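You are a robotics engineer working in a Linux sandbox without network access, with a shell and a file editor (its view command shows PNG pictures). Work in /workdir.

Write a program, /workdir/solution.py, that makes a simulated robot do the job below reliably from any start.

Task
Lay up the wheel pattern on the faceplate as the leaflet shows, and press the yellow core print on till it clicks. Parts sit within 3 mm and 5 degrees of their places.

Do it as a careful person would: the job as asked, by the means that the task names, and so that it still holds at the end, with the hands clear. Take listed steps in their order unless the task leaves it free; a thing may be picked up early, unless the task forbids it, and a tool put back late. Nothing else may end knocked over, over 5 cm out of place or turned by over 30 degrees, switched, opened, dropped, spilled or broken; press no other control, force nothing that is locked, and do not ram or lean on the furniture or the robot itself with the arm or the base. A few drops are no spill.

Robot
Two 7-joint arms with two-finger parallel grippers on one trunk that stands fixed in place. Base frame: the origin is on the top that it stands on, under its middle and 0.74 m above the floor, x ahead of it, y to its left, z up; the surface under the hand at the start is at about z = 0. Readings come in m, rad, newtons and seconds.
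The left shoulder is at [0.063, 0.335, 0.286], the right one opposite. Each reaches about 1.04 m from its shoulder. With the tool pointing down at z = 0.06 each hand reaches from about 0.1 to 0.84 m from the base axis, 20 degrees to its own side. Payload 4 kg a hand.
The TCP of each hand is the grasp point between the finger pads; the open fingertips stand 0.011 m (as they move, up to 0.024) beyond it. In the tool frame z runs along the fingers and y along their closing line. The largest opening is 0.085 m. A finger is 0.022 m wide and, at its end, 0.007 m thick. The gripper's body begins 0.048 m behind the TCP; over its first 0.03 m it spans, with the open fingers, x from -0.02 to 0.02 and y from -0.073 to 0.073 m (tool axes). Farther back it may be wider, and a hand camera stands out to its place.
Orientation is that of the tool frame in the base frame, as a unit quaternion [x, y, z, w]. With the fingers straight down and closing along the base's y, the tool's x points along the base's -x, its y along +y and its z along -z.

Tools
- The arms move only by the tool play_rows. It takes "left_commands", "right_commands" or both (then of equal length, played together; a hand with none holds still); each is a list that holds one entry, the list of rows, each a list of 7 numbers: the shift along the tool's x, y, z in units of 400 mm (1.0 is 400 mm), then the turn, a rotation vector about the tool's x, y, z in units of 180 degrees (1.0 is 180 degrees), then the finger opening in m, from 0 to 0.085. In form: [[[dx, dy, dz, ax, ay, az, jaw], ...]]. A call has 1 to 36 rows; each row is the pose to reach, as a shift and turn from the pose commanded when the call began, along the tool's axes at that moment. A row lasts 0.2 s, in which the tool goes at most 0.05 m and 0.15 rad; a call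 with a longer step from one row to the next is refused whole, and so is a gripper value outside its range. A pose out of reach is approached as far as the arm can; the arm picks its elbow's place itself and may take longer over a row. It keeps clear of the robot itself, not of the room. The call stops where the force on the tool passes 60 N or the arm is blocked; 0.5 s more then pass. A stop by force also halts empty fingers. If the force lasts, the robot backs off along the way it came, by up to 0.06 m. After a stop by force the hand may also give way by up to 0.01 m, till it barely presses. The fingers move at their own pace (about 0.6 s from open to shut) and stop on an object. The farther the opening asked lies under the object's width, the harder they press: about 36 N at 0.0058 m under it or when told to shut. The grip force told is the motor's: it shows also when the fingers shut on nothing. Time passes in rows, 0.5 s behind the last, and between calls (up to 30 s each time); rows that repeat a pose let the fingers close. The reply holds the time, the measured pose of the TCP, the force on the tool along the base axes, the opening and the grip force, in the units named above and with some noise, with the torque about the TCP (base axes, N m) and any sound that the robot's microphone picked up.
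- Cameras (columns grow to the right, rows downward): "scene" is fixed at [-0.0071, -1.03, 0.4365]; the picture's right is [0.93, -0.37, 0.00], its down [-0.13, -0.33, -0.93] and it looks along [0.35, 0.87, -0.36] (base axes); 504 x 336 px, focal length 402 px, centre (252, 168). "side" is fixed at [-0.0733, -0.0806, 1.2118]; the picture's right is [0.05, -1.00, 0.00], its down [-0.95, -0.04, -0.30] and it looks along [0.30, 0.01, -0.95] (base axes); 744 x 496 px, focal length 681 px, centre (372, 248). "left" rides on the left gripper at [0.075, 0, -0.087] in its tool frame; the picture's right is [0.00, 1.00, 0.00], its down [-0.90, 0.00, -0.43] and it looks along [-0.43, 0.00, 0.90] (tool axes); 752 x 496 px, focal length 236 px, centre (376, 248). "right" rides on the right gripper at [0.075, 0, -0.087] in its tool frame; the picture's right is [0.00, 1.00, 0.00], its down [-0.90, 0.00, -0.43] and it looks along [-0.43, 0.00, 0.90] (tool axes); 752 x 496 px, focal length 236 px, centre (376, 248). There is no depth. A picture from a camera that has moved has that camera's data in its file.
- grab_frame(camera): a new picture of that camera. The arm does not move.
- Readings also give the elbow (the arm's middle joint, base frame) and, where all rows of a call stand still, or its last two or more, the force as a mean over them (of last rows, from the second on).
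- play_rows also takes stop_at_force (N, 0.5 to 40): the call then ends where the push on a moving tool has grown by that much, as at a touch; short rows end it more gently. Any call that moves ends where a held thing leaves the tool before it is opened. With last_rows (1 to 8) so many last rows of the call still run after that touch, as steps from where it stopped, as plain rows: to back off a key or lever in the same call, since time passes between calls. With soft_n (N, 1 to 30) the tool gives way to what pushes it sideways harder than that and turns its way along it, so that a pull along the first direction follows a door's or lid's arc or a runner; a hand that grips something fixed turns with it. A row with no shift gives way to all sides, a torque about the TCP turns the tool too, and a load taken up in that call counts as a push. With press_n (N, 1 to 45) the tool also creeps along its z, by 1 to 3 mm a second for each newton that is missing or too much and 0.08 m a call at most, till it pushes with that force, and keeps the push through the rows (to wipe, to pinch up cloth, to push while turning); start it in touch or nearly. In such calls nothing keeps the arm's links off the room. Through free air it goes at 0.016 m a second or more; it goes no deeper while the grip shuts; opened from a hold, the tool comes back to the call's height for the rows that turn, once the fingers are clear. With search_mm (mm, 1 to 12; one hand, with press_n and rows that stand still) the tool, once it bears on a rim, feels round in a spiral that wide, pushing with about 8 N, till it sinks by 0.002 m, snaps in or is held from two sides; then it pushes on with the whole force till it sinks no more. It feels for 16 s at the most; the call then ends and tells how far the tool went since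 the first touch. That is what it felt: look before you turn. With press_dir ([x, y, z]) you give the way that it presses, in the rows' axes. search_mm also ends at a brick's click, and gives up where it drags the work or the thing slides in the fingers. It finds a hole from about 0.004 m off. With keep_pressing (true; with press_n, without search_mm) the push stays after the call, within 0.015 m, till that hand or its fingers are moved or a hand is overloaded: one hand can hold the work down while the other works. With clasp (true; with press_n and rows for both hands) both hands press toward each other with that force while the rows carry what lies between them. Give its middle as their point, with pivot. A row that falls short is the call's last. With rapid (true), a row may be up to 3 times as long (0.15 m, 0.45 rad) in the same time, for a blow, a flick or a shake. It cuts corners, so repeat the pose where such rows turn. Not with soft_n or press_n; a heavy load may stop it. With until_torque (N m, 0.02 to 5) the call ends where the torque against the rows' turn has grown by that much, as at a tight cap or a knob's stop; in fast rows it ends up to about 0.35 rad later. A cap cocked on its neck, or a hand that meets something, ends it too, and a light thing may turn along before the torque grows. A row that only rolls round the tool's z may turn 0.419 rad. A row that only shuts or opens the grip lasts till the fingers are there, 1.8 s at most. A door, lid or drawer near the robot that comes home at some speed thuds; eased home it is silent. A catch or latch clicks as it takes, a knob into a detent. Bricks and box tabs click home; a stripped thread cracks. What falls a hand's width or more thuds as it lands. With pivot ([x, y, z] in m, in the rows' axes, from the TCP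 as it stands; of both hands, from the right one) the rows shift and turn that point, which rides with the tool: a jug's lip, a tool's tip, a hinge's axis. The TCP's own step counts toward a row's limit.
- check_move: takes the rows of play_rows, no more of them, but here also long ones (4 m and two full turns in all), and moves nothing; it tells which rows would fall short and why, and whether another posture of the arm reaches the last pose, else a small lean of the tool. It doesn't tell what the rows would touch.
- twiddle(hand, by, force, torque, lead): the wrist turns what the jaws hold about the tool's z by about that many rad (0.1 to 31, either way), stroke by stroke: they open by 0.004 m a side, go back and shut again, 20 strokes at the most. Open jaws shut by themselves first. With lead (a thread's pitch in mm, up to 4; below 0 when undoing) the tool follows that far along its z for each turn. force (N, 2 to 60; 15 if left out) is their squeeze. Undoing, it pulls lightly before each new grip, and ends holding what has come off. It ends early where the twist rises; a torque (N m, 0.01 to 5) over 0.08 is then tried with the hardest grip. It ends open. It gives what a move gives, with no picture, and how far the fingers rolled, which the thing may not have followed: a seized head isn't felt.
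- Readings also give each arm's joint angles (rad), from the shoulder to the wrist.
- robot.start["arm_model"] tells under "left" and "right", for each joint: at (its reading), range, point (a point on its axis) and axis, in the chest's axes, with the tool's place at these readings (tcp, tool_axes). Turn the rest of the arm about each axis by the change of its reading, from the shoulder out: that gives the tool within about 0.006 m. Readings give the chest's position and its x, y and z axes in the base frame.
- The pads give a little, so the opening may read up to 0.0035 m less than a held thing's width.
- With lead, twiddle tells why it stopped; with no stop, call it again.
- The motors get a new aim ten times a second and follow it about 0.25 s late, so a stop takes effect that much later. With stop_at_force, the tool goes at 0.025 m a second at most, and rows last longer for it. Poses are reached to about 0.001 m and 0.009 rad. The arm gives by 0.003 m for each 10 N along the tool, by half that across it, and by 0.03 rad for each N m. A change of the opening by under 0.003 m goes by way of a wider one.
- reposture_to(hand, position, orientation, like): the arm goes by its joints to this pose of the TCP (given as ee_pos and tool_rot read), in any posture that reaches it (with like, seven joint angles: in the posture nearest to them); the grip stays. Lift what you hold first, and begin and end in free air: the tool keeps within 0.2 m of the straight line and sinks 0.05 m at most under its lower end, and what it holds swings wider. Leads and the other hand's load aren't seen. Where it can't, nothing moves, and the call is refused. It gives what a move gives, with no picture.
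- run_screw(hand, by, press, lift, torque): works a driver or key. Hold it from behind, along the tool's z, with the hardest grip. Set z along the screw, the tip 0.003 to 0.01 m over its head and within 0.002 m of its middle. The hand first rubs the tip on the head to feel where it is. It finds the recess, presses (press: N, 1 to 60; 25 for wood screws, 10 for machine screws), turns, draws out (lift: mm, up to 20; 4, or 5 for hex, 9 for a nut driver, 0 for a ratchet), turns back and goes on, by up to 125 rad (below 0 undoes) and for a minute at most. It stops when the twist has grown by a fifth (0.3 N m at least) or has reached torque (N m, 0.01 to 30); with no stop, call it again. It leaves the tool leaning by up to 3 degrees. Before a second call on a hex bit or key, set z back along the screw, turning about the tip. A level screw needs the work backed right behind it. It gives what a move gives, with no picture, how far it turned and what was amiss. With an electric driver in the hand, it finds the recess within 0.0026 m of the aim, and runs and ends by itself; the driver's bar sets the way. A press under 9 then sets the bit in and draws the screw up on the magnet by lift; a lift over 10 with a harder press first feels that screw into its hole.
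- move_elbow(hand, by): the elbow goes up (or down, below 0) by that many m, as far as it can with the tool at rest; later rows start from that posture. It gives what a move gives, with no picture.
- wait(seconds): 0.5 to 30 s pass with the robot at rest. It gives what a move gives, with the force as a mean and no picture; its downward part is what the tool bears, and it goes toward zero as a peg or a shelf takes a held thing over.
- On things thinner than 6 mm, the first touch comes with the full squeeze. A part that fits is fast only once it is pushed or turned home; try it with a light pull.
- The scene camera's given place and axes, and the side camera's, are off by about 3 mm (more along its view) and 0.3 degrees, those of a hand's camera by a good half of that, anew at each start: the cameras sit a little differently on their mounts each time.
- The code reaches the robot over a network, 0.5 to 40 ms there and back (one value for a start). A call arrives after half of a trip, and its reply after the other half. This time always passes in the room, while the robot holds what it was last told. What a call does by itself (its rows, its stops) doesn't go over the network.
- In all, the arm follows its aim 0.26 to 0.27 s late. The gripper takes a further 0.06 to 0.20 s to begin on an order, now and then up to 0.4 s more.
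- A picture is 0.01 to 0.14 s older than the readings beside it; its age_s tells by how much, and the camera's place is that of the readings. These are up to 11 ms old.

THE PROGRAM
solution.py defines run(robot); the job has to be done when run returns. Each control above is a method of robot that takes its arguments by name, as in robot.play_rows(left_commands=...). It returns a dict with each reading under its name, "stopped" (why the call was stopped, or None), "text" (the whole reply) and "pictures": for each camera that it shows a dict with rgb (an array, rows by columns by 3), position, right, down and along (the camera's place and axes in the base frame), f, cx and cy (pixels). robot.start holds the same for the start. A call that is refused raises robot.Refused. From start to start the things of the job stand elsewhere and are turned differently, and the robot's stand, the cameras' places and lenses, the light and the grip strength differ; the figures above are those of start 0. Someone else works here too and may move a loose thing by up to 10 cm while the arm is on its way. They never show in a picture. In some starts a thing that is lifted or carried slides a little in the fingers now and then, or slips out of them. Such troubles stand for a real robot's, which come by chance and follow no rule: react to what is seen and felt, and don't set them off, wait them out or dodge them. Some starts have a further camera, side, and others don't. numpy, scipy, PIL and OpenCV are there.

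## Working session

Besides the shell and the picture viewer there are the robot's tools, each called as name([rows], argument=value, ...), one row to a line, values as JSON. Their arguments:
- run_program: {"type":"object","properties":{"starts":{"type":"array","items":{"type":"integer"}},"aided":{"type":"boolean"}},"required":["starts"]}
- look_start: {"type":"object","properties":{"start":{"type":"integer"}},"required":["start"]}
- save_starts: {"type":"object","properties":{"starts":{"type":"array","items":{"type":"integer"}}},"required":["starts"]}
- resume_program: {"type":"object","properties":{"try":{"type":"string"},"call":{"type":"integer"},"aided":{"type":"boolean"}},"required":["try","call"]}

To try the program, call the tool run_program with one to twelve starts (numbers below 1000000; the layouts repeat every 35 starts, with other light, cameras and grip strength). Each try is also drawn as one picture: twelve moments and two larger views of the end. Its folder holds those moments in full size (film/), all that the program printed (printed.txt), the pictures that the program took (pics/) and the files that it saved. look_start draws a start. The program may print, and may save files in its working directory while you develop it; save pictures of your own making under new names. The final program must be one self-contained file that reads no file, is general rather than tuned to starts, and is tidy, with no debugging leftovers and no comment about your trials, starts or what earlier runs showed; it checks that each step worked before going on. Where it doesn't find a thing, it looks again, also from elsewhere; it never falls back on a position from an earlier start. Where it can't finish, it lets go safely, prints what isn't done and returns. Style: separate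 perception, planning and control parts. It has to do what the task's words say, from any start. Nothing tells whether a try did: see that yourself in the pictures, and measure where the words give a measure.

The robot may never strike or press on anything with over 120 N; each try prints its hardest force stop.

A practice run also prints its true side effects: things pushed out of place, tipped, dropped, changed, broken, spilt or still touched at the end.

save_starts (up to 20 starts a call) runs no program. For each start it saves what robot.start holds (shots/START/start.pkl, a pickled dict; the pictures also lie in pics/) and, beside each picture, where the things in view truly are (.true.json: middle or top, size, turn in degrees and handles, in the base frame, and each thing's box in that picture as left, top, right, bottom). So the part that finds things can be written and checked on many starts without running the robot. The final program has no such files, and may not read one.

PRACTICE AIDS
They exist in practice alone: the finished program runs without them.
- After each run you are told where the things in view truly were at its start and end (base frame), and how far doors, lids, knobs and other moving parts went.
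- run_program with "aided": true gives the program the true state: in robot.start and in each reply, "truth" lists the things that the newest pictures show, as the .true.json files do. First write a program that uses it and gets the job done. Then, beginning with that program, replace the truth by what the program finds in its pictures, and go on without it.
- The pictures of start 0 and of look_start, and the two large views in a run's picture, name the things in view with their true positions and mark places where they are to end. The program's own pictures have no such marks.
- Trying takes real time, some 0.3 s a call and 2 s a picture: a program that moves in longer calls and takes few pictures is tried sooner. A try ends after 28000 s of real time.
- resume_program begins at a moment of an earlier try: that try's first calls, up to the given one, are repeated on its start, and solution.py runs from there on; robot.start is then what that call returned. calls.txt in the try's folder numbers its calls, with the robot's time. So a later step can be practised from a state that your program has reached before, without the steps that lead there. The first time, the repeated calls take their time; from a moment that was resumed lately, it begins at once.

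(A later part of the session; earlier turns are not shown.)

View /workdir/dev/final_events2.png

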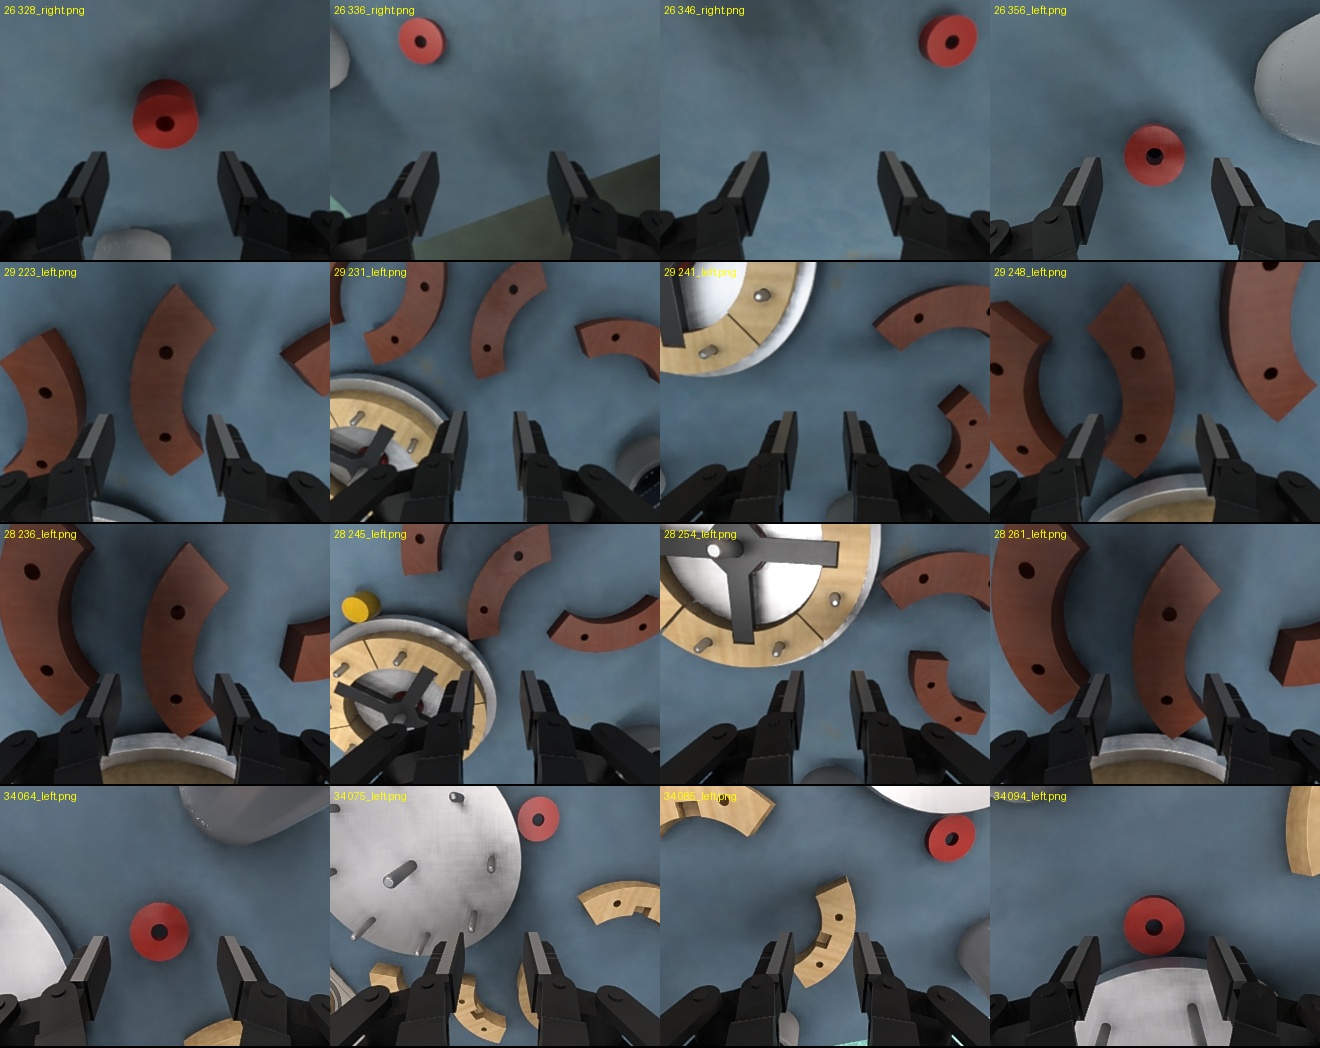

